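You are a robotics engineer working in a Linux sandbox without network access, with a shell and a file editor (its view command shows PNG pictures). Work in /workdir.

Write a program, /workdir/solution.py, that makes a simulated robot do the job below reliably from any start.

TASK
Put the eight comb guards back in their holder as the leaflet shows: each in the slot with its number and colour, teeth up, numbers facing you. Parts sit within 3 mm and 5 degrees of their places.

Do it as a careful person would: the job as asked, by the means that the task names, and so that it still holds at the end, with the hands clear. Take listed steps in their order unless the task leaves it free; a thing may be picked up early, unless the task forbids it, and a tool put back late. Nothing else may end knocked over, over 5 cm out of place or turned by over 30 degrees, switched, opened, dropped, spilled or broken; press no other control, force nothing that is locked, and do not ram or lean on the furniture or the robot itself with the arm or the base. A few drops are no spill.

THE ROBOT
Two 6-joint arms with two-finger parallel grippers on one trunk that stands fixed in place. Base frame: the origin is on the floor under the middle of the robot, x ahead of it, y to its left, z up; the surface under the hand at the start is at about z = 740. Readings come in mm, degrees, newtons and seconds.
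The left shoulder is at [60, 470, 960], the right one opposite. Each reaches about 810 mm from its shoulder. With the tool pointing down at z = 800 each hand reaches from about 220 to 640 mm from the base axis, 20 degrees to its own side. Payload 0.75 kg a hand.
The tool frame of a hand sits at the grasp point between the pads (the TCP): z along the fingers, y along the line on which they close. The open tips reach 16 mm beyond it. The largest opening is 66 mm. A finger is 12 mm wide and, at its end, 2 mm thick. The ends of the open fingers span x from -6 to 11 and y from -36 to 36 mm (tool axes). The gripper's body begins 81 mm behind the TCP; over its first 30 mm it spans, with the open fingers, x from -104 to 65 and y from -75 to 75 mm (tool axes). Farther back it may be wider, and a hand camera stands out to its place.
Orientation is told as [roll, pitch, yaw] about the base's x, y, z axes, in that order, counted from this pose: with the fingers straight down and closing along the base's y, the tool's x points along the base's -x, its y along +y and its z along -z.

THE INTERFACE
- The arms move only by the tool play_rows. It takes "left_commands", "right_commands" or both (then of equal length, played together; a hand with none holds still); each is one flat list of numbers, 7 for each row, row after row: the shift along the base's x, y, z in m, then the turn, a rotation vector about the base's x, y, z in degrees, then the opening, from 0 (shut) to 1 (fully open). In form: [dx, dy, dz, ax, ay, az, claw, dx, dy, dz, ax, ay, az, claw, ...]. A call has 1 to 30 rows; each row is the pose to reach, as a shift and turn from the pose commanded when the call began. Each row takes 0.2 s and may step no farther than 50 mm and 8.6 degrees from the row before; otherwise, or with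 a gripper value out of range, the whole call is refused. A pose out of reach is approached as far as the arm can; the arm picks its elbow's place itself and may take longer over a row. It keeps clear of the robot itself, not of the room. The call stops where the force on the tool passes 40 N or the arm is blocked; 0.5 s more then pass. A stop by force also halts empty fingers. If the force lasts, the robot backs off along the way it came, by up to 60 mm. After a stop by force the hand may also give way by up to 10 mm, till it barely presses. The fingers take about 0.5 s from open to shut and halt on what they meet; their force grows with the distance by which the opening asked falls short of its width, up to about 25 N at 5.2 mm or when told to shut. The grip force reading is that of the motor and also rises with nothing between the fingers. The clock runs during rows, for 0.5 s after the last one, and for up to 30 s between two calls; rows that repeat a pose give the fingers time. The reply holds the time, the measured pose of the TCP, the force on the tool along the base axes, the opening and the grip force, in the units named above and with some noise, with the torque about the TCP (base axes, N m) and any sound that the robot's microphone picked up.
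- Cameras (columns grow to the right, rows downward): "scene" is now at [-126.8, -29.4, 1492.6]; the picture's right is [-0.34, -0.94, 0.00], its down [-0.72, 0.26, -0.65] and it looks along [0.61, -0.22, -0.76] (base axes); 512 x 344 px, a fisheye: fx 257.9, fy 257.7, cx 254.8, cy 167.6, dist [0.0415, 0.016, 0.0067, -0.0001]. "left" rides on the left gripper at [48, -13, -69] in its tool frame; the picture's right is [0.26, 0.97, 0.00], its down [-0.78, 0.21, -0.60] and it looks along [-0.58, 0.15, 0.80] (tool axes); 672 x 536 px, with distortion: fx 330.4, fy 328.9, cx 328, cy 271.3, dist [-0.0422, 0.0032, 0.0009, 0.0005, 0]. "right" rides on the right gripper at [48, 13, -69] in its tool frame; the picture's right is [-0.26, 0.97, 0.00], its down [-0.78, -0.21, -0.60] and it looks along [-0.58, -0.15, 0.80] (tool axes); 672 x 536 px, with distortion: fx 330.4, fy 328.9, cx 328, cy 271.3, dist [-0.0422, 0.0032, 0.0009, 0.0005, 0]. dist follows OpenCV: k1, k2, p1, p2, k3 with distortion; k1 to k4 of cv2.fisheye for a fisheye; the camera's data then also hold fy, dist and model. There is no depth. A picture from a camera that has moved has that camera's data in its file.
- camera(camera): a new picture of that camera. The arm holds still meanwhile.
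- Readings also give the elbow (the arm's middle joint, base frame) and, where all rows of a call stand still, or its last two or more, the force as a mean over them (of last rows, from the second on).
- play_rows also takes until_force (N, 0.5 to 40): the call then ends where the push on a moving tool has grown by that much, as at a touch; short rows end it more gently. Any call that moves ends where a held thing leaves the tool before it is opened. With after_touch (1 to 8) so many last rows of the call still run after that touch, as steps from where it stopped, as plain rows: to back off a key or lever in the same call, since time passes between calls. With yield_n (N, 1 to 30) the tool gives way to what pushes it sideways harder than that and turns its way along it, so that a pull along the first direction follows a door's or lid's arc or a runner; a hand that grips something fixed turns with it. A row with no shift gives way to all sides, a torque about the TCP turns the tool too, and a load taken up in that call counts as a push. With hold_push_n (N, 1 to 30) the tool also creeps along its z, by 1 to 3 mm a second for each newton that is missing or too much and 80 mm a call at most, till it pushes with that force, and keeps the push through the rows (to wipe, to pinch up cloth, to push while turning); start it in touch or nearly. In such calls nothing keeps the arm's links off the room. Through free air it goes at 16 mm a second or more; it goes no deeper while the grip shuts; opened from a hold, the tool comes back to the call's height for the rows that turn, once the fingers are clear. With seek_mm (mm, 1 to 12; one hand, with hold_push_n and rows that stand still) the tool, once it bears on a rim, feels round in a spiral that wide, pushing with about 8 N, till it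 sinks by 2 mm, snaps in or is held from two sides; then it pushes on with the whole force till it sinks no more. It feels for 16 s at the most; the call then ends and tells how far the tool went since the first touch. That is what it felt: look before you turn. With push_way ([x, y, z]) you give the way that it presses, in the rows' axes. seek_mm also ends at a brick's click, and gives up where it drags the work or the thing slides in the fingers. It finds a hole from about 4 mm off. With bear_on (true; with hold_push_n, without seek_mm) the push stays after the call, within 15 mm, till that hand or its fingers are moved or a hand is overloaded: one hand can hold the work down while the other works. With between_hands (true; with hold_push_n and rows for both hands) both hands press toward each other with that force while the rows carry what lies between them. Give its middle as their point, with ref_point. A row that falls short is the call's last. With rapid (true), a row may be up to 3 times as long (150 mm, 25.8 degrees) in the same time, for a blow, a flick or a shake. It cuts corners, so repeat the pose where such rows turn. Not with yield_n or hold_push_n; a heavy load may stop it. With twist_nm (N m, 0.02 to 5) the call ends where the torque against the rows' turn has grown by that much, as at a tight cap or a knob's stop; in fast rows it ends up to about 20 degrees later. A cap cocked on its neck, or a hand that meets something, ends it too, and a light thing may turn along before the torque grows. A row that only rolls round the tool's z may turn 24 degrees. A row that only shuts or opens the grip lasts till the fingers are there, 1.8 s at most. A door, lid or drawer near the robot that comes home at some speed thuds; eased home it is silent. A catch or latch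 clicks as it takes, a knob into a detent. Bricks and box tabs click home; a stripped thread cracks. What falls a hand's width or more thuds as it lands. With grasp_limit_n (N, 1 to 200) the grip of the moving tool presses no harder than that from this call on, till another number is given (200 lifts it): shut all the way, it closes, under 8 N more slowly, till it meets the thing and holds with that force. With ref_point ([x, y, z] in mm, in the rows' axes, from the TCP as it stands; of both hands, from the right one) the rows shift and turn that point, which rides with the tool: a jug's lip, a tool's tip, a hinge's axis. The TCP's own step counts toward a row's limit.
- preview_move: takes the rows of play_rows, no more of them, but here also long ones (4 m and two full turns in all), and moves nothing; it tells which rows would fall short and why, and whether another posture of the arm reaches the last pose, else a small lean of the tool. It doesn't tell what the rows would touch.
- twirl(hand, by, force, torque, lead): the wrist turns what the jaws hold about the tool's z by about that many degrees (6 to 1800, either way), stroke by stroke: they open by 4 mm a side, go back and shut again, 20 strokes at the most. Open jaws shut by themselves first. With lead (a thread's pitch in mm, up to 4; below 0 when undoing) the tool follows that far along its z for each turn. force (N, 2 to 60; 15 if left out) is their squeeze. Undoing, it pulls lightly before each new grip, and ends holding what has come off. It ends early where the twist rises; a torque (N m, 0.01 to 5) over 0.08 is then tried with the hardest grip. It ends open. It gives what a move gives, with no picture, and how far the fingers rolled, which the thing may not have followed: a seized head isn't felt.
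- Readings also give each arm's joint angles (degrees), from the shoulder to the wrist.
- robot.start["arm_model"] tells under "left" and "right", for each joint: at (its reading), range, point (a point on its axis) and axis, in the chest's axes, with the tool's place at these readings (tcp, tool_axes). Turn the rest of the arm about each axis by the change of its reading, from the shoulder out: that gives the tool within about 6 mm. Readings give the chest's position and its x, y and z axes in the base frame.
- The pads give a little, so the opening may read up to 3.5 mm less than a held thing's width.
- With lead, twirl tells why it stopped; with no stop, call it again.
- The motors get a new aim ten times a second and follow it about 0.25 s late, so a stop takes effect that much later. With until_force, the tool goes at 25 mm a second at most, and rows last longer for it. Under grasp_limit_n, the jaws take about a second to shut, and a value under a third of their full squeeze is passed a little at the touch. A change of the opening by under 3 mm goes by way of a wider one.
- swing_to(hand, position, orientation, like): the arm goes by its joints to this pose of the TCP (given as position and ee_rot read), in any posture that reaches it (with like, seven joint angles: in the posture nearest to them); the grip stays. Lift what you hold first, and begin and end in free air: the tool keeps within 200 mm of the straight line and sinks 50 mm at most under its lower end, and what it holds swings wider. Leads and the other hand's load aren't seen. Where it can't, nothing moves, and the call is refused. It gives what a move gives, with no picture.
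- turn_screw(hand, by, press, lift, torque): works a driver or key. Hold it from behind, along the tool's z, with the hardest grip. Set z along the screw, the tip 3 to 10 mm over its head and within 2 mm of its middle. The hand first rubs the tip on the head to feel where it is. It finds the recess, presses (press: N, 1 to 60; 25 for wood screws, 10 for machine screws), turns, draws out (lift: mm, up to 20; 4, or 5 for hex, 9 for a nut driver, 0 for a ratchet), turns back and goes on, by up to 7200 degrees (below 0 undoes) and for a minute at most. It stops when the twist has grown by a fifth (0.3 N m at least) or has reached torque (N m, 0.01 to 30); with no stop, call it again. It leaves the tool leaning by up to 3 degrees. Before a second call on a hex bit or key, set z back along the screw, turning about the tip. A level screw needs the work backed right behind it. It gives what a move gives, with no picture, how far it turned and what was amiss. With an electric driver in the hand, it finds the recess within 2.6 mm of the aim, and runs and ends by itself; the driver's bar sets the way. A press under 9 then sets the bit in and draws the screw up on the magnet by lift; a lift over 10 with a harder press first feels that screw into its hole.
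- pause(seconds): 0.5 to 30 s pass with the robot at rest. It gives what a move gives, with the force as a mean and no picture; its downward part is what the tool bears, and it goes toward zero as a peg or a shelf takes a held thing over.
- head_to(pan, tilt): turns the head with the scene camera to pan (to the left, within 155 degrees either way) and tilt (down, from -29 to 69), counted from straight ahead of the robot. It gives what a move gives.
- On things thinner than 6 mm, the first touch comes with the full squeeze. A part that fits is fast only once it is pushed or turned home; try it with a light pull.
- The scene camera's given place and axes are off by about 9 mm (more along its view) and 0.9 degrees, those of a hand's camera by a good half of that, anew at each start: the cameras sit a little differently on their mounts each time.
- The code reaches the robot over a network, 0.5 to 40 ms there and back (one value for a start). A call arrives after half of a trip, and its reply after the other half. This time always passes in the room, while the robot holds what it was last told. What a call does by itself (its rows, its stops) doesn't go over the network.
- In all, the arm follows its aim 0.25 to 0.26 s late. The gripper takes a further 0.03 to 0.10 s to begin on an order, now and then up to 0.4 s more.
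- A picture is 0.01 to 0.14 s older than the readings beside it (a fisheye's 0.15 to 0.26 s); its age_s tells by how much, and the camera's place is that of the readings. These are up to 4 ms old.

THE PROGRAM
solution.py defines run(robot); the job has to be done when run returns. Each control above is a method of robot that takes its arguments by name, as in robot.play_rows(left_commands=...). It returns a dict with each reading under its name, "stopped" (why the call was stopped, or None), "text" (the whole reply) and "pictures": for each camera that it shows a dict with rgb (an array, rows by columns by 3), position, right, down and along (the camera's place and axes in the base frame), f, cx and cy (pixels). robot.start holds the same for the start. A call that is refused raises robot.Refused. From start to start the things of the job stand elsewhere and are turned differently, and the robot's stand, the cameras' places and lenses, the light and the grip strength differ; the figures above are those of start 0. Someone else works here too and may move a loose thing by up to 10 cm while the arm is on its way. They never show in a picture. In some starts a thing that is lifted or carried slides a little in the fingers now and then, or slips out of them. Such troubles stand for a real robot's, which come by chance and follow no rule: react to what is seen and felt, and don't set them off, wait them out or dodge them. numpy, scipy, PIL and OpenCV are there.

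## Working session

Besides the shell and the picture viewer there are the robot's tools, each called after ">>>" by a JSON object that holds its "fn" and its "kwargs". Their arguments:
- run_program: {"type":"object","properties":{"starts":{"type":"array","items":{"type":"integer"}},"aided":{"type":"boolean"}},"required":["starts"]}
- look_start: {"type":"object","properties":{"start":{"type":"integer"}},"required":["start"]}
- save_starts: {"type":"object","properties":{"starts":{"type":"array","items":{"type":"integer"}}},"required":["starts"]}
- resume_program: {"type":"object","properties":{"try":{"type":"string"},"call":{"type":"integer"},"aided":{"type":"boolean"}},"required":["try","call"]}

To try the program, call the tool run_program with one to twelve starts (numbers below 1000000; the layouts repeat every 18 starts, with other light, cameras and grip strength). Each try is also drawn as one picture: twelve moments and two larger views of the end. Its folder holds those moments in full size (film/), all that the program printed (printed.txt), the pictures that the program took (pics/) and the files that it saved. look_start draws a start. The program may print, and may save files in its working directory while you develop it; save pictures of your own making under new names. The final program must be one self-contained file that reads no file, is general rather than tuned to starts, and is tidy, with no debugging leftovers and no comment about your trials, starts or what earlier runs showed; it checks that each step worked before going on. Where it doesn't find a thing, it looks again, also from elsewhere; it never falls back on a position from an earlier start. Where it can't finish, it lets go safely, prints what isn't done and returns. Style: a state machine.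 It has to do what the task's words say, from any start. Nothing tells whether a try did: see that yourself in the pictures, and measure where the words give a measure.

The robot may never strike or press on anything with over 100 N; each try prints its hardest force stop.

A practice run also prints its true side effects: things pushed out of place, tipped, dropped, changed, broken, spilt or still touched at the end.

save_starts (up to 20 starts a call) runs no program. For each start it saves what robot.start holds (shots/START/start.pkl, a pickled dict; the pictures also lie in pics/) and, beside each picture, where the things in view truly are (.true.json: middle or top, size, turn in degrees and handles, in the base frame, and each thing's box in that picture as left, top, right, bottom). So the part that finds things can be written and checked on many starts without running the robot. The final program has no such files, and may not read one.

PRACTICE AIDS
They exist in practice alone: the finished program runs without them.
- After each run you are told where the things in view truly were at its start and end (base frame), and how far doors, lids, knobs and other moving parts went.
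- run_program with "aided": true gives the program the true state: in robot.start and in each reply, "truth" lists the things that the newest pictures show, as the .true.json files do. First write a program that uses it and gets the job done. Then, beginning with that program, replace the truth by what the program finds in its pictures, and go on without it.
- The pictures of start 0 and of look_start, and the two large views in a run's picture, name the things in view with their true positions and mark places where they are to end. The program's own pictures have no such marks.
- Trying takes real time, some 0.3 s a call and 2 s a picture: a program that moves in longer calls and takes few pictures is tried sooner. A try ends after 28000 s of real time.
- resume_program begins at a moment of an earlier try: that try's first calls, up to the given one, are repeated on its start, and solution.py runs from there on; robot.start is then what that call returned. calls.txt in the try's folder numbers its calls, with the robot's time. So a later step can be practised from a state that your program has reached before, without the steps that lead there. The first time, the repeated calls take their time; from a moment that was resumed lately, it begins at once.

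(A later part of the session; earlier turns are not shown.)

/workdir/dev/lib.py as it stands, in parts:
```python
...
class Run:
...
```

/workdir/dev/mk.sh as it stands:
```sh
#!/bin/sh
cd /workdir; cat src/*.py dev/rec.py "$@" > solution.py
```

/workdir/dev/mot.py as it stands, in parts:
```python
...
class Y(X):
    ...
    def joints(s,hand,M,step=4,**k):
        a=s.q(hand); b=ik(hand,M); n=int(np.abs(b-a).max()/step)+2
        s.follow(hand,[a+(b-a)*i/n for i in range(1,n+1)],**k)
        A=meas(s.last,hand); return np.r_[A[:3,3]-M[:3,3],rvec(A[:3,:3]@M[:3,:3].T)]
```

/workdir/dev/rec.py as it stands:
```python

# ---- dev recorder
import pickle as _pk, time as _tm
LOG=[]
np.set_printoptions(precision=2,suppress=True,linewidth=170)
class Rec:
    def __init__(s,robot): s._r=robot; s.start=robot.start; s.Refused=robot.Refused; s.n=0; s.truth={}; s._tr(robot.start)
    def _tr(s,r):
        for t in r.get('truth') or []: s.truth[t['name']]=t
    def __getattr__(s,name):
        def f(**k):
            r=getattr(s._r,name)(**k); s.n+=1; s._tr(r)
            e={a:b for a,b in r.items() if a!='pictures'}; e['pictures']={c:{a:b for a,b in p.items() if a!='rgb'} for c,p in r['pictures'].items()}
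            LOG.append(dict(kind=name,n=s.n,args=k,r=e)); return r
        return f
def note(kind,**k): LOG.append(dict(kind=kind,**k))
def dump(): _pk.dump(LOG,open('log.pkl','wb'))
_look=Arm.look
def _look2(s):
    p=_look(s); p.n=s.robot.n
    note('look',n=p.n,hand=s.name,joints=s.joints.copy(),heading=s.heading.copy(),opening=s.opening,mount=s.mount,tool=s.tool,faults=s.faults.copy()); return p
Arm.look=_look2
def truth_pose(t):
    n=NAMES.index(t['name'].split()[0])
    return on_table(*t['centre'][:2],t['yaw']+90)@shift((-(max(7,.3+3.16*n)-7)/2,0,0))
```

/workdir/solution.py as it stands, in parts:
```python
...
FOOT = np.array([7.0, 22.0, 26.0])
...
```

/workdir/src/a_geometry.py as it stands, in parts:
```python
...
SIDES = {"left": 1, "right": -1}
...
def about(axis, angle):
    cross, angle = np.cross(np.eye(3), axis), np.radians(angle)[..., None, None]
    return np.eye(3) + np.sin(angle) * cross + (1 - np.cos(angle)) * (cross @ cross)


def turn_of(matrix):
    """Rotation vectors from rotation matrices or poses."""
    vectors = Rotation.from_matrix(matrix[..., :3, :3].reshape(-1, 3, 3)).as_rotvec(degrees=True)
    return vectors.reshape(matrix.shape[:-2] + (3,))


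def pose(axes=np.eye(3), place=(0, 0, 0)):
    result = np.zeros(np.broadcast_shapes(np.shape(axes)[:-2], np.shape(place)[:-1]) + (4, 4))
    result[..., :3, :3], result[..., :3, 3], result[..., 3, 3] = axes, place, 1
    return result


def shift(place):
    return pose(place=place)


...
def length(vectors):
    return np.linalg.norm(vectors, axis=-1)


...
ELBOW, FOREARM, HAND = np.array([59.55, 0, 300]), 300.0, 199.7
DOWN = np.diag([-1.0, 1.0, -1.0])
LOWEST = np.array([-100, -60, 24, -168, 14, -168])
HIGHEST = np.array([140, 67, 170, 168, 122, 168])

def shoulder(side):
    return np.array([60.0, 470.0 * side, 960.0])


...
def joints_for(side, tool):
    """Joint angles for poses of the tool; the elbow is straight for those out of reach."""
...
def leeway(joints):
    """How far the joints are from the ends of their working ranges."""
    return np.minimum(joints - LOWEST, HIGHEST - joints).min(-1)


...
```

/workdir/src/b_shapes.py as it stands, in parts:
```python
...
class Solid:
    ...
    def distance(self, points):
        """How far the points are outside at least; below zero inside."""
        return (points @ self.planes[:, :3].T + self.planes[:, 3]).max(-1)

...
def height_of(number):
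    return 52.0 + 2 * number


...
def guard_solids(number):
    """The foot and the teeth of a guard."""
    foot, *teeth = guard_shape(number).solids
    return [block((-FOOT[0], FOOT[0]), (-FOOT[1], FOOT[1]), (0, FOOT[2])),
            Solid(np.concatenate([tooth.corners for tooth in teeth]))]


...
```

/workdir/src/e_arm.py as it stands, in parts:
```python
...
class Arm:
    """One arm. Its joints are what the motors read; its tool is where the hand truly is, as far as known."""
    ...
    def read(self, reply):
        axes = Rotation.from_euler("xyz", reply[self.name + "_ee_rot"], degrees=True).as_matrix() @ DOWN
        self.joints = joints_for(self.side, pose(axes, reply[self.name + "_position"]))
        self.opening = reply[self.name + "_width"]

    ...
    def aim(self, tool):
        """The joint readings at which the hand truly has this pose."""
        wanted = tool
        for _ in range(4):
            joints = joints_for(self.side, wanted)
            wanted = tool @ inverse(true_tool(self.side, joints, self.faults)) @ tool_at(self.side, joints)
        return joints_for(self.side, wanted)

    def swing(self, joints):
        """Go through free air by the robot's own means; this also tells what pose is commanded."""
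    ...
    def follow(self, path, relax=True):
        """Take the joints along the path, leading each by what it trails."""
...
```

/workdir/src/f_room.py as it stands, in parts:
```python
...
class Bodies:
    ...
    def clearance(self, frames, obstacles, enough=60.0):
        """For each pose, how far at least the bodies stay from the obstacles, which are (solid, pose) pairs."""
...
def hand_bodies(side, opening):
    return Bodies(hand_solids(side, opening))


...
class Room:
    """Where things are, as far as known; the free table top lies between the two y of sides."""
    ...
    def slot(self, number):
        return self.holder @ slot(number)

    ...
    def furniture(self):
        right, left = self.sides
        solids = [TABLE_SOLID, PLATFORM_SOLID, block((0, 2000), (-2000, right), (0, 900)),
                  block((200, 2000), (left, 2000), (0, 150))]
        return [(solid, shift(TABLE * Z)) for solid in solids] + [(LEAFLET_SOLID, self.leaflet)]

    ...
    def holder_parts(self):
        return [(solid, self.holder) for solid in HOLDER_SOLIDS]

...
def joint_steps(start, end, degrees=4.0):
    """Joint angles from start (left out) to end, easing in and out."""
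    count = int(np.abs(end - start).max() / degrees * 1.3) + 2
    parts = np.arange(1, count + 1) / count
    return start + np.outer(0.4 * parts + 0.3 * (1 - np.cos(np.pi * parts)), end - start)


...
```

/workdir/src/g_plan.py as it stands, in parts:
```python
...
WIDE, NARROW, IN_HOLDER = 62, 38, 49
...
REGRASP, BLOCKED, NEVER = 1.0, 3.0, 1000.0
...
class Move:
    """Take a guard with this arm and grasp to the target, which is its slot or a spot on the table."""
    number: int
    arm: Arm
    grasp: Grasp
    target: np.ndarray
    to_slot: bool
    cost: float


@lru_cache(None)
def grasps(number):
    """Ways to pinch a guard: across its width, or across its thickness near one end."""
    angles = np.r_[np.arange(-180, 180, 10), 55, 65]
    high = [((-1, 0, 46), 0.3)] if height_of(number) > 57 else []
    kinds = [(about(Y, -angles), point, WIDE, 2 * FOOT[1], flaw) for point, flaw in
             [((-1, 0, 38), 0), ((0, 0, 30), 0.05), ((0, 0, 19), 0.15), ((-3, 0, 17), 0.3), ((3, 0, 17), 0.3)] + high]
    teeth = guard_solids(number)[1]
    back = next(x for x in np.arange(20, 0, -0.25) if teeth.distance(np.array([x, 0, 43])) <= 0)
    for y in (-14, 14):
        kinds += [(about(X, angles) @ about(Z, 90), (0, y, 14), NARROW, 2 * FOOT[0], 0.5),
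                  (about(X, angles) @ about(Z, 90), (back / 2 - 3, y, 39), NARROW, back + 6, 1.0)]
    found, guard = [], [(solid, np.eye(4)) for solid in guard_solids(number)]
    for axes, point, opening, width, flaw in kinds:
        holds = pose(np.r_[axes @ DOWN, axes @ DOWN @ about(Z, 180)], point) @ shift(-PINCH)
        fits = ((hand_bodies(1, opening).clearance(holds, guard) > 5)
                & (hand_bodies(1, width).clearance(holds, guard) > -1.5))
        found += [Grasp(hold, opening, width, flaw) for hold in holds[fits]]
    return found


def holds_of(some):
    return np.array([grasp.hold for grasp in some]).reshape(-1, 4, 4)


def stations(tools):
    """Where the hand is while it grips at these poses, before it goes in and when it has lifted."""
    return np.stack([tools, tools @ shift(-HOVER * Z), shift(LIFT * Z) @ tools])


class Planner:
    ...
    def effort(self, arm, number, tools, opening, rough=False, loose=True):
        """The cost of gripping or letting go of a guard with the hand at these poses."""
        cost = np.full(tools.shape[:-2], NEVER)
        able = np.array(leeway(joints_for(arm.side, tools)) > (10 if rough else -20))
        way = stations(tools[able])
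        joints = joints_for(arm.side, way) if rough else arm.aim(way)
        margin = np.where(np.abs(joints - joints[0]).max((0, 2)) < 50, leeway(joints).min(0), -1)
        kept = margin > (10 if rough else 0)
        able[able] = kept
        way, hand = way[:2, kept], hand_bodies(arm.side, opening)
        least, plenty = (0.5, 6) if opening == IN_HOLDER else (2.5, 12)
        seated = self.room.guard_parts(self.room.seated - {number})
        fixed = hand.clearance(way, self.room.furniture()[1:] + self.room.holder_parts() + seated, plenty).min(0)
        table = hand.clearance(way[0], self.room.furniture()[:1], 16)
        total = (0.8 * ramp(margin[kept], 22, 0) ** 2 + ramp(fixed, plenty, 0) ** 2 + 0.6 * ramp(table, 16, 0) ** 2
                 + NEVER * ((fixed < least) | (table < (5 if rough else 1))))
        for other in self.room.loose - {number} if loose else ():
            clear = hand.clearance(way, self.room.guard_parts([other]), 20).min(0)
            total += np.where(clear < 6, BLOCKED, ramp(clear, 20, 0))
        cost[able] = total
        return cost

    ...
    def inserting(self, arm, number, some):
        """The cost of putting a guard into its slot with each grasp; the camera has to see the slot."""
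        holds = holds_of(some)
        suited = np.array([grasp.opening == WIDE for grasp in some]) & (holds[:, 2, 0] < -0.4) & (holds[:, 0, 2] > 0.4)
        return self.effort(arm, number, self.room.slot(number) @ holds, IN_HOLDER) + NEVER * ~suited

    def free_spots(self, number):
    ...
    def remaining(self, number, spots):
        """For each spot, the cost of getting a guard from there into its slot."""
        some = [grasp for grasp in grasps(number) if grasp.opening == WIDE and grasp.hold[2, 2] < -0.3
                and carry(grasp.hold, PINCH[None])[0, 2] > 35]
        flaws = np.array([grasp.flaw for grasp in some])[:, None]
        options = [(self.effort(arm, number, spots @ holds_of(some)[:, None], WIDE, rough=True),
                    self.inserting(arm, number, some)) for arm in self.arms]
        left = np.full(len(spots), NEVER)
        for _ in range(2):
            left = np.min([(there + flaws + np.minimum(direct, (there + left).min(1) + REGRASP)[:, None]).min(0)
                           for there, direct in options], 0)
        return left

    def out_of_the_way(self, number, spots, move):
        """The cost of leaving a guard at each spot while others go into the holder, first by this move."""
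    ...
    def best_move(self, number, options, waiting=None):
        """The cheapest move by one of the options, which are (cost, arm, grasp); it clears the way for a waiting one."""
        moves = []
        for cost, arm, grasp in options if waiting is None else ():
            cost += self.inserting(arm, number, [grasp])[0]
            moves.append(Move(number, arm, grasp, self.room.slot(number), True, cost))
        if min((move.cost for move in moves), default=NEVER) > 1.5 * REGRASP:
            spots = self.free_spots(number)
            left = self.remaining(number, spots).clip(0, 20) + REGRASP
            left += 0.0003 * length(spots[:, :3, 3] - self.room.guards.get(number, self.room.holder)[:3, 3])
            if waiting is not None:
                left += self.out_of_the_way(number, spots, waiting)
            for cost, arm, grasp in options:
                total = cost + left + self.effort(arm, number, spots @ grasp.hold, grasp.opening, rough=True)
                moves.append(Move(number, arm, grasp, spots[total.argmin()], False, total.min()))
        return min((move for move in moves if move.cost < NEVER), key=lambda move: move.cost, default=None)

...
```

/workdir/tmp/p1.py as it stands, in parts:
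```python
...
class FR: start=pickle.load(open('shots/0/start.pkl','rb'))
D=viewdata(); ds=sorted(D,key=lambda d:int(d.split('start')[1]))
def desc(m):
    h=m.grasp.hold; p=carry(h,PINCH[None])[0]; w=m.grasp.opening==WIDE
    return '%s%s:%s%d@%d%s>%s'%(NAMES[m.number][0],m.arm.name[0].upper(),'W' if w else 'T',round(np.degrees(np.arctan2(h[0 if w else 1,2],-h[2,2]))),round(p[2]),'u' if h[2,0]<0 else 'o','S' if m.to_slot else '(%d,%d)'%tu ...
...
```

```bash
cd /workdir; export OMP_NUM_THREADS=1 OPENBLAS_NUM_THREADS=1; python3 - <<'E'
p='src/a_geometry.py'; s=open(p).read()
s=s.replace("HIGHEST = np.array([140, 67,","HIGHEST = np.array([140, 69.5,"); open(p,'w').write(s)
p='src/g_plan.py'; s=open(p).read()
i=s.index('    high = [((-1'); j=s.index('    found, guard = [], ')
s=s[:i]+'''    top, teeth = height_of(number), guard_solids(number)[1]
    points = [((-1, 0, 38), 0), ((0, 0, 30), 0.05), ((0, 0, 19), 0.15), ((-3, 0, 17), 0.3), ((3, 0, 17), 0.3)]
    points += [((-1, 0, 45), 0.15)] * (top > 56) + [((-2, 0, top - 11), 0.3)] * (top > 60)
    kinds = [(about(Y, -angles), point, WIDE, 2 * FOOT[1], flaw) for point, flaw in points]
    for y in (-14, 14):
        kinds.append((about(X, angles) @ about(Z, 90), (0, y, 14), NARROW, 2 * FOOT[0], 0.5))
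        for z in (38, top - 13):
            back = next(x for x in np.arange(25, 0, -0.25) if teeth.distance(np.array([x, 0, z + 6])) <= 0)
            kinds.append((about(X, angles) @ about(Z, 90), (back / 2 - 3, y, z), NARROW, back + 6, 1.0))
'''+s[j:]
s=s.replace('''    to_slot: bool
    cost: float
''','''    to_slot: bool
    cost: float


def leans(side):
    """Poses within the play of a slot, leaning more and more toward the arm to spare it some reach."""
    angles = np.array([0.0, 2, 4, 6])
    return pose(about(Z, -side * angles / 4) @ about(X, -side * angles), np.radians(angles)[:, None] * (0, -6 * side, FOOT[1]))
''')
s=s.replace('''        """The cost of putting a guard into its slot with each grasp; the camera has to see the slot."""''','''        """The cost of putting a guard into its slot with each lean and grasp; the camera has to see the slot."""''')
s=s.replace('''        return self.effort(arm, number, self.room.slot(number) @ holds, IN_HOLDER) + NEVER * ~suited
''','''        cost = np.full((4, len(some)), NEVER)
        tools = self.room.slot(number) @ leans(arm.side)[:, None] @ holds[suited]
        cost[:, suited] = self.effort(arm, number, tools, IN_HOLDER) + 0.12 * np.arange(4)[:, None]
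        return cost
''')
s=s.replace("self.inserting(arm, number, some)) for arm","self.inserting(arm, number, some).min(0)) for arm")
s=s.replace('''            cost += self.inserting(arm, number, [grasp])[0]
            moves.append(Move(number, arm, grasp, self.room.slot(number), True, cost))''','''            total = cost + self.inserting(arm, number, [grasp])[:, 0]
            moves.append(Move(number, arm, grasp, self.room.slot(number) @ leans(arm.side)[total.argmin()], True, total.min()))''')
s=s.replace('''            left = self.remaining(number, spots).clip(0, 20) + REGRASP
''','''            left = self.remaining(number, spots) + REGRASP
''')
s=s.replace('''                left += self.out_of_the_way(number, spots, waiting)''','''                left = left.clip(0, 20) + self.out_of_the_way(number, spots, waiting)''')
open(p,'w').write(s)
E
python3 tmp/p1.py 10 0 1 2 3 4 5 6 8 > tmp/o0 & python3 tmp/p1.py 7 13 9 11 12 14 15 16 17 > tmp/o1; wait; cat tmp/o0 tmp/o1 | cut -c1-700
```

```text
10 15 38s oL:W55@38u>S[0.3] bR:W0@38o>(260,-80)[2.5] bL:W65@51u>S[1.4] rR:W-20@38u>(360,-80)[1.6] rR:W60@38u>S[0.6] wR:W-20@38u>(410,-160)[1.3] wR:W60@38u>S[0.2] yR:W10@38o>(310,-80)[1.1] yL:W55@38u>S[0.1] tL:T30@14o>(410,320)[2.4] tL:W55@38u>S[0.4] pR:W-30@38o>(410,-400)[1.2] pR:W50@38u>S[0.2] gL:W40@45u>(360,0)[1.9] gR:W55@38u>S[0.0]
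0 13 29s oL:W30@38u>S[0.2] bR:W0@38o>(310,-80)[1.3] bL:W50@45u>S[0.2] rL:W0@38o>(410,320)[1.7] rL:W60@45u>S[0.6] wR:W30@38u>S[0.5] yR:W10@38u>(360,-80)[1.1] yL:W30@38u>S[0.0] tL:W-10@38u>(410,80)[1.0] tL:W50@38u>S[0.0] pR:W50@38u>S[0.3] gL:W-10@38u>(310,80)[1.2] gR:W60@38u>S[0.0]
1 14 34s oL:W40@45u>S[0.8] bL:W30@51u>S[0.8] rL:W10@38u>(310,0)[1.6] rR:W55@38u>S[0.6] wR:W-20@38o>(410,-160)[1.3] wR:W55@38u>S[0.3] yR:W0@38o>(360,-80)[1.0] yL:W30@38u>S[0.0] tL:W-10@38u>(410,80)[1.0] tL:W50@38u>S[0.0] pR:W-10@38u>(410,-320)[1.2] pR:W50@38u>S[0.2] gL:W30@38o>(360,0)[1.2] gR:W55@38u>S[0.0]
2 13 32s oL:W30@38u>S[0.3] bR:W0@38o>(260,0)[1.2] bL:W60@38u>S[0.2] rL:W50@53u>S[1.0] wR:W0@38o>(410,-320)[1.2] wR:W60@38u>S[0.2] yR:W-10@38u>(360,-80)[1.1] yL:W30@38u>S[0.0] tL:W30@38u>S[0.3] pR:T-40@14o>(260,-80)[2.4] pL:W50@38u>S[0.3] gL:W-20@38u>(410,0)[1.2] gR:W55@38u>S[0.1]
3 12 33s oL:W30@38u>S[0.0] bR:W-30@38o>(260,-80)[1.8] bL:W55@45u>S[0.2] rR:W-10@38u>(260,0)[1.8] rL:W60@45u>S[0.7] wR:W50@38u>S[0.3] yR:W-20@38o>(310,0)[1.1] yL:W30@38u>S[0.0] tL:W30@38u>S[0.1] pR:W40@38u>S[0.4] gL:W0@38o>(310,80)[1.1] gR:W60@38u>S[0.0]
4 11 27s oL:W-10@38u>(410,240)[1.3] oL:W55@38u>S[0.3] bR:W30@30u>S[1.3] rL:W0@38o>(310,80)[1.4] rR:W60@38u>S[0.4] wR:W30@55u>S[0.6] yR:W30@38u>S[1.0] tR:W55@38u>S[0.3] pR:W30@38u>S[1.0] gL:W40@38u>(360,0)[1.3] gR:W60@38u>S[0.2]
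5 10 15s *bL:W50@51u>(410,400)[2.1] oL:W30@38u>S[0.1] bL:W50@45u>S[0.2] rL:W55@53u>S[1.1] wR:W30@38u>S[1.1] yL:W50@38u>S[0.3] tL:W30@38u>S[0.2] pR:W40@38u>S[0.4] gL:T-30@45u>(410,0)[2.1] gR:W60@38u>S[0.1]
6 12 24s oL:W30@38u>S[0.2] bR:T-50@49u>(260,-160)[3.2] bL:W55@45u>S[0.3] rR:W50@53u>S[1.1] wR:W50@38u>S[0.3] yR:W-40@38u>(410,0)[1.6] yL:W30@38u>S[0.0] tL:W-20@38u>(410,320)[1.5] tL:W50@38u>S[0.0] pR:W50@38u>S[0.2] gL:W-10@38u>(310,80)[1.0] gR:W60@38u>S[0.0]
8 13 32s FAIL orange bR:W30@38o>(360,-400)[1.0] bR:W40@38u>S[0.0] rL:W-10@38u>(310,80)[1.1] rR:W60@38u>S[0.1] wR:W-30@38u>(410,-320)[1.3] wR:W60@38u>S[0.2] yR:W30@38u>S[0.0] tL:T20@38u>(310,80)[2.5] tR:W30@38u>S[0.1] pR:W55@38u>S[0.0] gL:W-10@38u>(310,80)[1.2] gR:W55@38u>S[0.0]
7 13 36s *bL:W50@51u>(310,240)[2.4] oL:W30@38u>S[0.2] bL:W50@45u>S[0.2] rL:W55@45u>S[0.7] wR:W-20@38o>(360,-80)[1.2] wR:W55@38u>S[0.2] yR:W0@38o>(310,-80)[1.1] yL:W30@38u>S[0.0] tL:W-10@38o>(410,80)[1.0] tL:W50@38u>S[0.0] pR:W50@38u>S[0.3] gL:W-10@38u>(310,80)[1.1] gR:W55@38u>S[0.1]
13 12 23s oL:W-10@38u>(410,400)[1.0] *bL:T40@49o>(260,240)[3.6] oL:W40@38u>S[0.0] bL:W50@45u>S[0.3] rL:W60@45u>S[0.9] wR:W50@38u>S[0.6] yR:W10@38u>(360,-80)[1.1] yL:W30@38u>S[0.0] tL:W30@38u>S[0.1] pR:W-10@38u>(410,-80)[1.3] pR:W40@38u>S[0.3] gR:W30@38u>S[0.3]
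9 12 26s oL:W-30@38u>(410,320)[1.2] oL:W50@38u>S[0.0] bR:W60@38u>S[0.7] rL:W10@38u>(360,0)[1.4] rR:W60@38u>S[0.3] wR:W30@55u>S[0.5] yR:W-10@38u>(360,-80)[1.1] yL:W30@38u>S[0.0] tL:W50@38u>S[0.1] pR:W40@38u>S[0.1] gL:W0@38o>(310,80)[1.1] gR:W60@38u>S[0.0]
11 12 28s *rL:W50@53u>(310,-160)[3.1] oL:W40@38u>S[0.3] bR:W-10@38u>(260,-80)[1.4] bL:W55@45u>S[0.3] rR:W50@38u>S[0.9] wR:W30@55u>S[1.0] yR:W-10@38o>(360,-80)[1.4] yL:W30@38u>S[0.0] tL:W30@38u>S[0.5] pR:W30@38u>S[1.3] gL:W-10@38u>(310,80)[1.3] gR:W60@38u>S[0.2]
12 12 40s oL:W30@38u>S[0.2] bR:W-40@38o>(260,-80)[1.4] bL:W55@45u>S[0.3] rR:W40@53u>S[1.6] wR:W40@55u>S[0.5] yR:W-10@38o>(360,-80)[1.1] yL:W30@38u>S[0.0] FAIL teal pL:W-20@38o>(410,0)[1.2] pR:W50@38u>S[0.2] gL:W-20@38o>(360,0)[1.1] gR:W60@38u>S[0.0]
14 12 29s oL:W-30@38u>(260,240)[1.2] oL:W40@38u>S[0.0] bL:W-10@38o>(360,80)[1.2] bL:W60@38u>S[0.2] rL:W50@45u>S[0.9] wR:W40@38u>S[0.9] yR:W-40@38o>(360,-80)[1.1] yL:W30@38u>S[0.0] tL:W30@38u>S[0.2] pR:W-20@38o>(410,0)[1.5] pL:W50@38u>S[0.2] gL:W50@45u>S[1.4]
15 13 31s oL:W30@38u>S[0.7] bR:W-20@38o>(260,80)[1.3] bL:W60@38u>S[0.2] rR:W-30@38u>(310,-160)[1.5] rR:W55@38u>S[0.5] wR:W40@38u>S[0.3] yR:W-10@38o>(360,-80)[1.0] yL:W30@38u>S[0.0] tL:W-10@38u>(410,320)[1.0] tL:W50@38u>S[0.0] pR:W50@38u>S[0.2] gL:W-10@38u>(310,80)[1.2] gR:W60@38u>S[0.0]
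16 12 28s oL:W40@38u>S[0.0] bR:W30@38u>(360,-80)[1.5] bL:W60@38u>S[0.2] rR:W60@38u>S[0.7] wR:W0@38o>(410,-80)[1.3] wR:W55@38u>S[0.3] yR:W0@38o>(360,-80)[1.1] yL:W30@38u>S[0.0] tL:W-10@38u>(410,400)[1.1] tL:W50@38u>S[0.0] pR:W50@38u>S[0.2] gL:W55@45u>S[1.4]
17 11 21s oL:W-20@38o>(360,80)[1.0] oL:W40@38u>S[0.0] bL:W40@45u>S[0.5] rL:W60@45u>S[0.8] wR:W-20@38o>(360,-160)[1.2] wR:W55@38u>S[0.2] yR:W20@38u>(360,0)[1.1] yL:W30@38u>S[0.0] tL:W30@38u>S[0.1] pR:W50@38u>S[0.3] gL:W55@45u>S[1.5]
```

```bash
cd /workdir; export OMP_NUM_THREADS=1 OPENBLAS_NUM_THREADS=1; cat > tmp/a.py <<'E'
import sys; sys.path.insert(0,'tmp')
from p1 import *
for k,n in ((8,4),(12,1),(6,5),(13,5)):
    v=D[ds[k]]; arms=[Arm(FR,h) for h in SIDES]; off=np.median([w['pose'][:3,3]-v['G'][w['n']][:3,3] for w in v['V'] if w['cam']!='scene'],0)*(1,1,0)
    for a in arms: a.faults=v['F'][a.side]
    room=Room(v['H'],v['L'],(v['H'][1,3]-620,v['H'][1,3]+640),{n:shift(off)@g for n,g in v['G'].items()})
    G=room.guards[n]; print(k,G[:3,3],v['H'][:3,3],v['L'][:3,3],off); R=[]
    for a in arms:
        for g in grasps(n):
            w=stations(G@g.hold); h=hand_bodies(a.side,g.opening); q=a.aim(w)
            c=h.clearance(w[:2],room.holder_parts()).min(); f=h.clearance(w[:2],room.furniture()).min()
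            wr=length(w[0,:3,3]-HAND*w[0,:3,2]-shoulder(a.side))
            if c>-3 and f>-3: R.append((wr,desc(Move(n,a,g,G,True,0)),leeway(q),q[0],c,f))
    for r in sorted(R,key=lambda r:r[0])[:7]: print('  %.0f'%r[0],r[1],r[2].round(),r[3].round(),'%.1f %.1f'%r[4:])
E
python3 tmp/a.py
```

```text
8 [634.66 -85.91 740.  ] [ 558.79 -166.59  740.  ] [ 713.89 -229.54  740.  ] [7.67 2.34 0.  ]
  608 oR:T30@47o>S[0.0] [-13.   8. -13.] [ 25.  78.  11.  26.  75. 125.] 0.1 40.8
  627 oR:T30@47o>S[0.0] [-13. -13. -13.] [ 27.  78.  11.  25.  74. 127.] 5.6 40.8
  630 oR:T30@47u>S[0.0] [-13. -13. -13.] [ 27.  78.  11.  25.  74. -53.] 2.3 40.8
  635 oR:T20@47u>S[0.0] [-13. -13. -13.] [ 27.  76.  11.  17.  82. -50.] 0.8 41.5
  643 oR:W20@45o>S[0.0] [-13. -13. -13.] [  38.   77.   11.  -14.   83. -128.] -1.8 39.5
  646 oR:W20@45u>S[0.0] [-13. -13. -13.] [ 37.  76.  11. -13.  83.  52.] -1.3 39.5
  650 oR:T20@47o>S[0.0] [-13. -13. -13.] [ 29.  77.  11.  17.  81. 131.] 3.9 41.5
12 [660.03  45.05 740.  ] [554.02  23.94 740.  ] [720.78  68.87 740.  ] [ 5.03 -4.95 -0.  ]
  600 tL:W-40@38o>S[0.0] [-2. 12.  0.] [  39.   72.   30.  -17.   41. -160.] 3.0 31.3
  629 tL:W-30@38o>S[0.0] [-13.  -1. -13.] [  39.   79.   11.  -11.   62. -166.] 1.8 31.8
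  634 tL:W-30@38u>S[0.0] [-13. -13. -13.] [ 39.  78.  11. -11.  62.  14.] 0.4 31.8
  662 tL:W-20@38o>S[0.0] [-13. -13. -13.] [  38.   77.   11.   -9.   73. -167.] -1.4 32.5
  667 tL:W-20@30u>S[0.0] [-13. -13. -13.] [38. 78. 11. -9. 72. 13.] 0.5 24.5
  668 tL:W-20@38u>S[0.0] [-13. -13. -13.] [38. 77. 11. -9. 73. 12.] 6.5 32.5
  681 tR:T-30@38o>S[0.0] [-13. -13. -13.] [ 36.  78.  11.  19.  65. 149.] 0.8 31.8
6 [652.21 -66.69 740.  ] [554.44  24.46 740.  ] [710.99  75.4  740.  ] [ 4.72 -4.77 -0.  ]
  530 bR:T-60@49o>S[0.0] [5. 8. 5.] [ 29.  56.  71. 106.  19.  67.] -2.6 0.1
  546 bR:T-50@49o>S[0.0] [5. 5. 7.] [ 30.  56.  64.  55.  19. 118.] 3.8 24.0
  549 bR:T-50@49u>S[0.0] [7. 5. 8.] [ 30.  56.  62.  48.  21. -55.] 0.5 42.0
  556 bR:T-60@49o>S[0.0] [4. 6. 4.] [30. 61. 60. 90. 18. 85.] -1.0 0.1
  569 bR:T-40@49o>S[0.0] [11. 16. 13.] [ 31.  59.  53.  25.  32. 148.] -1.4 42.3
  572 bR:T-50@49o>S[0.0] [ 7.  6. 10.] [ 31.  62.  52.  42.  23. 132.] 10.1 24.0
  574 bR:T-40@49u>S[0.0] [ 9. 19. 11.] [ 31.  60.  49.  22.  35. -29.] -2.3 42.3
13 [646.38  82.61 740.  ] [552.03  29.28 740.  ] [743.36 113.12 740.  ] [ 2.62 -0.93  0.  ]
  564 bL:T60@49u>S[0.0] [ 6. 16.  9.] [ 45.  63.  54. -73.  43.  97.] 2.6 29.2
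  567 bL:T55@49o>S[0.0] [ 6. 16.  9.] [ 45.  63.  53. -64.  43. -90.] -1.1 11.9
  569 bL:T55@49u>S[0.0] [ 6. 16.  9.] [ 45.  63.  51. -62.  43.  87.] 5.9 37.6
  573 bL:T50@49o>S[0.0] [ 6. 17.  8.] [  44.   63.   49.  -54.   44. -100.] 6.2 24.0
  576 bL:T50@49u>S[0.0] [ 6. 16.  8.] [ 44.  64.  47. -51.  45.  77.] 8.3 42.0
  588 bL:T55@49u>S[0.0] [ 0. 13.  3.] [ 43.  69.  39. -56.  45.  78.] -0.2 37.6
  590 bL:T40@49o>S[0.0] [ 3. 15.  5.] [  42.   66.   38.  -35.   52. -119.] 10.8 42.3
```

```bash
cd /workdir; export OMP_NUM_THREADS=1 OPENBLAS_NUM_THREADS=1; python3 - <<'E'
p='src/g_plan.py'; s=open(p).read()
s=s.replace("angles = np.r_[np.arange(-180, 180, 10), 55, 65]","angles = np.r_[np.arange(-180, 180, 10), -55, -45, 45, 55, 65]")
s=s.replace("[((-1, 0, 45), 0.15)] * (top > 56) + [((-2, 0, top - 11), 0.3)] * (top > 60)","[((-1, 0, 45), 0.15)] * (top > 58) + [((-2, 0, top - 9.5), 0.4)]")
s=s.replace("for z in (38, top - 13):","for z in (36, top - 12):")
i=s.index('        some = [grasp for grasp in grasps(number) if grasp.opening == WIDE and'); j=s.index('        left = np.full(len(spots), NEVER)')
s=s[:i]+'''        every, options = grasps(number), []
        flaws = np.array([grasp.flaw for grasp in every])
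        for arm in self.arms:
            direct = self.inserting(arm, number, every).min(0) + flaws
            useful = (flaws == 0) | (direct < min(direct.min() + 0.6, NEVER))
            options.append((self.effort(arm, number, spots @ holds_of(every)[useful, None], WIDE, rough=True), direct[useful]))
'''+s[j:]
s=s.replace("(there + flaws + np.minimum","(there + np.minimum")
s=s.replace('''        able = np.array(leeway(joints_for(arm.side, tools)) > (10 if rough else -20))
''','''        able = tools[..., 2, 2] < -0.05
        able[able] = leeway(joints_for(arm.side, tools[able])) > (10 if rough else -20)
''')
open(p,'w').write(s)
E
python3 tmp/p1.py 8 10 6 > tmp/o0 & python3 tmp/p1.py 12 13 7 > tmp/o1; wait; cat tmp/o0 tmp/o1 | cut -c1-700
```

```text
8 13 28s FAIL orange bR:W30@38o>(360,-400)[1.0] bR:W40@38u>S[0.0] rL:W-10@38u>(310,80)[1.1] rR:W60@38u>S[0.1] wR:W-30@38u>(410,-320)[1.3] wR:W60@38u>S[0.2] yR:W30@38u>S[0.0] tL:T20@36u>(310,80)[2.5] tR:W30@38u>S[0.1] pR:W55@38u>S[0.0] gL:W-10@38u>(310,80)[1.2] gR:W55@38u>S[0.0]
10 15 30s oL:W55@38u>S[0.3] bR:W0@38o>(260,-80)[2.6] bL:W65@52u>S[1.5] rR:W-20@38u>(360,-80)[1.6] rR:W60@38u>S[0.6] wR:W-20@38u>(410,-160)[1.3] wR:W60@38u>S[0.2] yR:W10@38o>(310,-80)[1.1] yL:W55@38u>S[0.1] tL:T30@14o>(410,320)[2.4] tL:W55@38u>S[0.4] pR:W-30@38o>(410,-400)[1.2] pR:W50@38u>S[0.2] gL:W40@38o>(360,0)[1.9] gR:W55@38u>S[0.0]
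6 12 22s oL:W30@38u>S[0.2] bR:T-45@50u>(260,-160)[3.0] bL:W55@45u>S[0.3] rR:W45@55u>S[1.1] wR:W60@38u>S[0.4] yR:W-40@38u>(410,0)[1.6] yL:W30@38u>S[0.0] tL:W-20@38u>(410,320)[1.5] tL:W50@38u>S[0.0] pR:W50@38u>S[0.2] gL:W-10@38u>(310,80)[1.0] gR:W60@38u>S[0.0]
12 12 33s oL:W30@38u>S[0.2] bR:W-40@38o>(260,-80)[1.4] bL:W55@45u>S[0.3] rR:W40@54u>S[1.6] wR:W50@38u>S[0.5] yR:W-10@38o>(360,-80)[1.1] yL:W30@38u>S[0.0] FAIL teal pL:W-20@38o>(410,0)[1.2] pR:W50@38u>S[0.2] gL:W-20@38o>(360,0)[1.1] gR:W60@38u>S[0.0]
13 12 23s oL:W-10@38u>(410,400)[1.0] *bL:T45@50o>(260,240)[3.5] oL:W45@38u>S[0.0] bL:W45@45u>S[0.3] rL:W60@45u>S[0.9] wR:W50@38u>S[0.6] yR:W10@38u>(360,-80)[1.1] yL:W30@38u>S[0.0] tL:W30@38u>S[0.1] pR:W-10@38u>(410,-80)[1.3] pR:W40@38u>S[0.3] gR:W30@38u>S[0.3]
7 13 31s *bL:W50@52u>(310,240)[2.3] oL:W30@38u>S[0.2] bL:W50@45u>S[0.2] rL:W55@45u>S[0.7] wR:W-20@38o>(360,-80)[1.2] wR:W55@38u>S[0.2] yR:W0@38o>(310,-80)[1.1] yL:W30@38u>S[0.0] tL:W-10@38o>(410,80)[1.0] tL:W50@38u>S[0.0] pR:W50@38u>S[0.3] gL:W-10@38u>(310,80)[1.1] gR:W55@38u>S[0.1]
```

```bash
cd /workdir; export OMP_NUM_THREADS=1 OPENBLAS_NUM_THREADS=1; cat > tmp/a.py <<'E'
import sys; sys.path.insert(0,'tmp')
from p1 import *
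for k,n,sd in ((8,4,1),(12,1,0)):
    v=D[ds[k]]; arms=[Arm(FR,h) for h in SIDES]; off=np.median([w['pose'][:3,3]-v['G'][w['n']][:3,3] for w in v['V'] if w['cam']!='scene'],0)*(1,1,0)
    for a in arms: a.faults=v['F'][a.side]
    room=Room(v['H'],v['L'],(v['H'][1,3]-620,v['H'][1,3]+640),{n:shift(off)@g for n,g in v['G'].items()})
    G=room.guards[n]; print(k,G[:3,3],turn_of(G)); R=[]; a=arms[sd]
    for g in grasps(n):
        w=stations(G@g.hold); h=hand_bodies(a.side,g.opening); q=a.aim(w)
        c=[h.clearance(w[:2],[p]).min() for p in room.holder_parts()]; f=h.clearance(w[:2],room.furniture()).min()
        if f>0 and leeway(q).min()>-6: R.append((-min(c),desc(Move(n,a,g,G,True,0)),leeway(q),q[0],np.array(c),f))
    for r in sorted(R,key=lambda r:r[0])[:7]: print('  ',r[1],r[2].round(),r[3].round(),r[4].round(),round(r[5]))
E
python3 tmp/a.py
```

```text
8 [634.66 -85.91 740.  ] [  0.   0. -14.]
   oR:W45@50o>S[0.0] [-2. 10.  0.] [  44.   71.   30.  -42.   62. -107.] [25. 26. 10. -0. 42.] 38
   oR:W60@50u>S[0.0] [ 0. 10.  3.] [ 46.  69.  42. -64.  57.  93.] [18.  6.  9. -2. 23.] 31
   oR:W45@50u>S[0.0] [-3.  9. -1.] [ 43.  72.  27. -41.  63.  71.] [43. 31. 10. -2. 43.] 44
   oR:W55@50u>S[0.0] [ 0. 10.  3.] [ 45.  69.  39. -56.  58.  86.] [26. 14.  9. -2. 31.] 39
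   oR:W50@50u>S[0.0] [-1. 10.  2.] [ 44.  70.  34. -48.  60.  79.] [35. 23. 10. -2. 40.] 44
   oR:W50@50o>S[0.0] [-0. 10.  2.] [ 45.  70.  36. -50.  59. -99.] [12. 18. 10. -2. 36.] 25
   oR:W55@50o>S[0.0] [ 0. 10.  3.] [ 46.  69.  40. -57.  57. -92.] [ 0. 10.  9. -3. 34.] 13
12 [660.03  45.05 740.  ] [  0.   0. 155.]
   tL:W-40@44o>S[0.0] [-2. 12.  0.] [  39.   71.   29.  -17.   42. -160.] [31. 19.  9.  9. 36.] 38
   tL:W-40@38o>S[0.0] [-2. 12.  0.] [  39.   72.   30.  -17.   41. -160.] [25. 13.  3.  4. 30.] 31
   tL:W-45@44o>S[0.0] [ 3. 10.  5.] [  40.   67.   41.  -23.   30. -154.] [19.  7. -1.  2. 24.] 32
   tL:W-40@44u>S[0.0] [-6. 13. -4.] [ 39.  75.  21. -16.  46.  18.] [46. 34.  4. -2. 46.] 38
   tL:W-45@44u>S[0.0] [ 1. 12.  3.] [ 39.  68.  37. -22.  33.  24.] [37. 25.  4. -2. 42.] 38
   tL:W-40@30o>S[0.0] [-2. 13. -0.] [  39.   72.   31.  -17.   40. -160.] [17.  5. -4. -4. 22.] 23
   tL:W-50@44u>S[0.0] [4. 4. 7.] [ 40.  65.  46. -31.  23.  34.] [29. 22.  4. -4. 34.] 38
```

```bash
cd /workdir; cat > dev/e9.py <<'E'
def exp(robot):
    a=Arm(robot,'right'); a.swing(joints_for(-1,pose(DOWN,(250,-470,1050))))
    for q3 in (40,28,20):
        a.follow(joint_steps(a.joints,np.array([3,55,q3,120,30,0.])))
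        for q2 in (62,66,68,70,72,75,69):
            q=np.array([3,q2,q3,120,30,0.])
            try: a.follow(joint_steps(a.joints,q,1.0))
            except Bumped as e: print(e); a.swing(np.array([3,55,45,120,30,0.]))
            r=LOG[-1]['r']; print(q3,q2,a.joints[1:3],a.command[1:3],round(length(np.array(r['right_contact_force']))),r['text'][:150] if 'short' in r['text'] or 'reach' in r['text'] else '')
E
sed -i 's/heading=s.heading.copy(),//' dev/rec.py; dev/mk.sh dev/e9.py
```

```text
(no output)
```

>>> {"fn": "run_program", "kwargs": {"starts": [0], "aided": true}}

```text
start 0: the program crashed; ended at 0 s after 0 calls; force stops 0; side effects: none; picture: runs/014_start0/film.png
truly, at the start (base frame, mm): yellow comb guard middle [574.0, -305.0, 766.0], turned -16.0 degrees; teal comb guard middle [456.0, 78.0, 767.0], turned 6.0 degrees; pink comb guard middle [314.0, -321.0, 768.0], turned -149.0 degrees; green comb guard middle [582.0, 391.0, 769.0], turned 17.0 degrees; orange comb guard middle [620.0, 301.0, 770.0], turned -90.0 degrees; blue comb guard middle [488.0, -177.0, 771.0], turned -101.0 degrees; red comb guard middle [455.0, 407.0, 772.0], turned 67.0 degrees; white comb guard middle [385.0, 53.0, 773.0], turned -36.0 degrees
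truly, at the end (base frame, mm): yellow comb guard middle [574.0, -305.0, 766.0], turned -16.0 degrees; teal comb guard middle [456.0, 78.0, 767.0], turned 6.0 degrees; pink comb guard middle [314.0, -321.0, 768.0], turned -149.0 degrees; green comb guard middle [582.0, 391.0, 769.0], turned 17.0 degrees; orange comb guard middle [620.0, 301.0, 770.0], turned -90.0 degrees; blue comb guard middle [488.0, -177.0, 771.0], turned -101.0 degrees; red comb guard middle [455.0, 407.0, 772.0], turned 67.0 degrees; white comb guard middle [385.0, 53.0, 773.0], turned -36.0 degrees
Traceback (most recent call last):
KeyError: 'run'
```

```bash
cd /workdir; wc -l solution.py dev/rec.py; grep -n "^def run\|^def exp" solution.py; ls -la --time-style=full-iso solution.py runs/014_start0/; wc -l runs/014_start0/*.py
```

```text
 1203 solution.py
   25 dev/rec.py
 1228 total
1195:def exp(robot):
-rw-r--r-- 1 agent agent 58005 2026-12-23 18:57:40.203456665 +0000 solution.py

runs/014_start0/:
total 736
drwxr-xr-x  4 agent agent   4096 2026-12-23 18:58:43.299459326 +0000 .
drwxr-xr-x 40 agent agent   4096 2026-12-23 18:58:37.319459074 +0000 ..
drwxr-xr-x  2 agent agent   4096 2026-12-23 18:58:43.283459325 +0000 film
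-rw-r--r--  1 agent agent 669432 1970-01-01 00:00:00.000000000 +0000 film.png
drwxr-xr-x  2 agent agent   4096 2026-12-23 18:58:37.701418934 +0000 pics
-rw-r--r--  1 agent agent    315 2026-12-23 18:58:38.219459112 +0000 printed.txt
-rw-r--r--  1 agent agent  58005 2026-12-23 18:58:37.327889057 +0000 solution.py
1203 runs/014_start0/solution.py
```

```bash
cd /workdir; cat >> dev/e9.py <<'E'
def run(robot):
    robot=Rec(robot)
    try: exp(robot)
    finally: dump()
E
dev/mk.sh dev/e9.py
```

```text
(no output)
```

>>> {"fn": "run_program", "kwargs": {"starts": [0], "aided": true}}

```text
start 0: the program ran to its end; ended at 47 s after 31 calls; force stops 0; side effects: none; picture: runs/015_start0/film.png
truly, at the start (base frame, mm): yellow comb guard middle [574.0, -305.0, 766.0], turned -16.0 degrees; teal comb guard middle [456.0, 78.0, 767.0], turned 6.0 degrees; pink comb guard middle [314.0, -321.0, 768.0], turned -149.0 degrees; green comb guard middle [582.0, 391.0, 769.0], turned 17.0 degrees; orange comb guard middle [620.0, 301.0, 770.0], turned -90.0 degrees; blue comb guard middle [488.0, -177.0, 771.0], turned -101.0 degrees; red comb guard middle [455.0, 407.0, 772.0], turned 67.0 degrees; white comb guard middle [385.0, 53.0, 773.0], turned -36.0 degrees
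truly, at the end (base frame, mm): yellow comb guard middle [574.0, -305.0, 766.0], turned -16.0 degrees; teal comb guard middle [456.0, 78.0, 767.0], turned 6.0 degrees; pink comb guard middle [314.0, -321.0, 768.0], turned -149.0 degrees; green comb guard middle [582.0, 391.0, 769.0], turned 17.0 degrees; orange comb guard middle [620.0, 301.0, 770.0], turned -90.0 degrees; blue comb guard middle [488.0, -177.0, 771.0], turned -101.0 degrees; red comb guard middle [455.0, 407.0, 772.0], turned 67.0 degrees; white comb guard middle [385.0, 53.0, 773.0], turned -36.0 degrees
t_position: [262.6, 123.6, 1094.2]
left_ee_rot: [0.7, 0.1, -0.1]
left_contact_force: [-0.2, -0.4, -0.2]
left_ft_torque: [-0.1, 0.0, -0.01]

40 69 [66.71 41.8 ] [67.26 39.62] 18 
28 62 [58.46 15.11] [60.26 27.59] 8 t: 29.7
left_position: [262.2, 123.6, 1094.4]
left_ee_rot: [0.7, 0.1, -0.1]
left_contact_force: [0.1, 0.6, -0.6]
left_ft_torque: [-0.03, -0.03, -0.03]
28 66 [58.22 15.04] [64.24 27.59] 9 t: 30.5
left_position: [262.2, 123.6, 1094.4]
left_ee_rot: [0.7, 0.1, -0.1]
left_contact_force: [0.6, -0.5, -0.2]
left_ft_torque: [-0.06, 0.01, -0.06]
28 68 [58.32 14.7 ] [66.24 27.59] 6 t: 31.2
left_position: [262.2, 123.6, 1094.4]
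left_ee_rot: [0.7, 0.1, -0.1]
left_contact_force: [-0.1, 0.9, -0.6]
left_ft_torque: [-0.03, -0.01, 0.02]
28 70 [58.71 13.94] [68.23 27.59] 2 t: 31.9
left_position: [262.2, 123.6, 1094.4]
left_ee_rot: [0.7, 0.1, -0.1]
left_contact_force: [0.3, 0.2, -1.0]
left_ft_torque: [-0.07, 0.02, -0.03]

28 72 [58.   15.28] [70.23 27.6 ] 4 t: 32.9
left_position: [262.2, 123.6, 1094.4]
left_ee_rot: [0.7, 0.1, -0.1]
left_contact_force: [-0.2, 0.2, 0.5]
left_ft_torque: [-0.05, 0.02, -0.05]

28 75 [58.03 15.81] [73.23 27.6 ] 11 t: 34.5
left_position: [262.2, 123.6, 1094.4]
left_ee_rot: [0.7, 0.1, -0.1]
left_contact_force: [-0.2, 1.0, -0.7]
left_ft_torque: [-0.05, 0.02, -0.01]
28 69 [58.06 15.69] [67.23 27.59] 5 t: 35.4
left_position: [262.2, 123.6, 1094.4]
left_ee_rot: [0.7, 0.1, -0.1]
left_contact_force: [0.2, -0.4, -0.8]
left_ft_torque: [-0.04, 0.01, -0.01]
20 62 [58.19 15.36] [60.26 19.59] 6 t: 36.9
left_position: [262.2, 123.6, 1094.4]
left_ee_rot: [0.7, 0.1, -0.1]
left_contact_force: [0.9, 1.6, -0.4]
left_ft_torque: [-0.02, 0.02, -0.02]

20 66 [58.48 14.92] [64.24 19.59] 14 t: 37.6
left_position: [262.2, 123.6, 1094.4]
left_ee_rot: [0.7, 0.1, -0.1]
left_contact_force: [0.1, 0.0, -0.4]
left_ft_torque: [0.02, 0.02, -0.03]
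l
20 68 [58.72 14.  ] [66.23 19.59] 3 t: 38.3
left_position: [262.2, 123.6, 1094.4]
left_ee_rot: [0.7, 0.1, -0.1]
left_contact_force: [0.1, 0.3, -0.7]
left_ft_torque: [0.02, 0.02, 0.01]
le
20 70 [57.44 14.88] [68.23 19.59] 6 t: 40.0
left_position: [262.2, 123.6, 1094.4]
left_ee_rot: [0.7, 0.1, -0.1]
left_contact_force: [0.4, 1.1, 0.2]
left_ft_torque: [-0.03, 0.02, 0.0]
lef
20 72 [56.43 14.82] [70.22 19.59] 4 t: 41.9
left_position: [262.2, 123.6, 1094.3]
left_ee_rot: [0.7, 0.1, -0.1]
left_contact_force: [0.0, 0.1, 0.1]
left_ft_torque: [-0.03, 0.0, -0.01]
le
20 75 [53.17 15.04] [73.22 19.59] 11 
20 69 [53.02 14.27] [67.23 19.59] 11
```

```bash
cd /workdir; export OMP_NUM_THREADS=1 OPENBLAS_NUM_THREADS=1; cat > tmp/a.py <<'E'
import sys; sys.path.insert(0,'dev')
from lib import *
R=Run('015_start0')
for n,l in R.calls.items():
    r=l['r']; t=r['text']; extra=[x for x in t.split('\n') if not x.startswith(('left','right','t:','chest','head'))]
    if n<16 or n>28: print(n,r['right_joint angles'],r['right_position'],extra)
E
python3 tmp/a.py; grep -E "^40 " runs/015_start0/printed.txt | cut -c1-50
```

```text
1 [0.4, -31.1, 0.0, 121.4, 0.0, 90.5, 0.0] [253.0, -468.9, 1046.4] []
2 [2.4, 36.7, 0.0, 57.4, 94.4, 43.0, -0.2] [726.1, -305.9, 1143.9] []
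3 [3.0, 55.1, 0.0, 39.7, 119.5, 30.0, 0.7] [810.0, -343.6, 1091.8] []
4 [3.0, 62.3, 0.0, 40.4, 120.1, 30.1, -0.3] [819.9, -343.4, 991.9] []
5 [3.0, 66.6, 0.0, 38.9, 118.9, 30.0, 1.2] [822.0, -342.5, 944.4] []
6 [3.0, 68.2, 0.0, 40.2, 119.9, 30.1, 0.1] [819.7, -343.5, 914.4] []
7 [3.0, 70.1, 0.0, 40.5, 120.6, 30.1, -0.7] [817.3, -343.9, 887.8] []
8 [3.0, 70.1, 0.0, 41.6, 121.5, 30.1, -1.8] [815.5, -344.9, 879.1] []
9 [3.0, 70.3, 0.0, 43.5, 123.3, 30.2, -3.8] [811.8, -346.7, 865.1] []
10 [3.0, 66.8, 0.0, 41.8, 122.2, 29.9, -2.4] [819.1, -345.4, 923.8] []
11 [3.0, 58.2, 0.0, 15.5, 110.5, 26.8, 10.7] [791.1, -347.5, 1232.1] []
12 [3.0, 58.2, 0.0, 15.5, 109.4, 26.6, 11.8] [792.5, -347.2, 1229.4] []
13 [3.0, 58.4, 0.0, 14.6, 109.1, 26.1, 12.2] [791.6, -348.7, 1233.7] []
14 [3.0, 58.5, 0.0, 14.4, 109.2, 26.0, 12.4] [791.4, -349.0, 1234.6] []
15 [3.0, 58.4, 0.0, 14.5, 109.7, 25.7, 11.7] [792.0, -350.2, 1235.1] []
29 [3.5, 53.3, 0.0, 14.8, 103.4, 16.9, 18.8] [781.9, -369.0, 1287.2] []
30 [3.5, 54.0, 0.0, 13.7, 102.3, 16.7, 19.7] [782.7, -369.4, 1286.5] []
31 [3.6, 52.4, 0.0, 15.5, 107.6, 17.3, 14.3] [777.2, -368.1, 1296.9] []
40 62 [62.25 40.47] [60.27 39.6 ] 6 
40 66 [66.62 38.9 ] [64.26 39.61] 15 
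40 68 [68.24 40.08] [66.26 39.61] 1 
40 70 [70.09 40.46] [68.26 39.62] 17 
40 72 [70.2 41.5] [70.26 39.63] 6 t: 22.1
40 75 [70.23 43.59] [73.27 39.64] 4 t: 23.4
40 69 [66.71 41.8 ] [67.26 39.62] 18 
```

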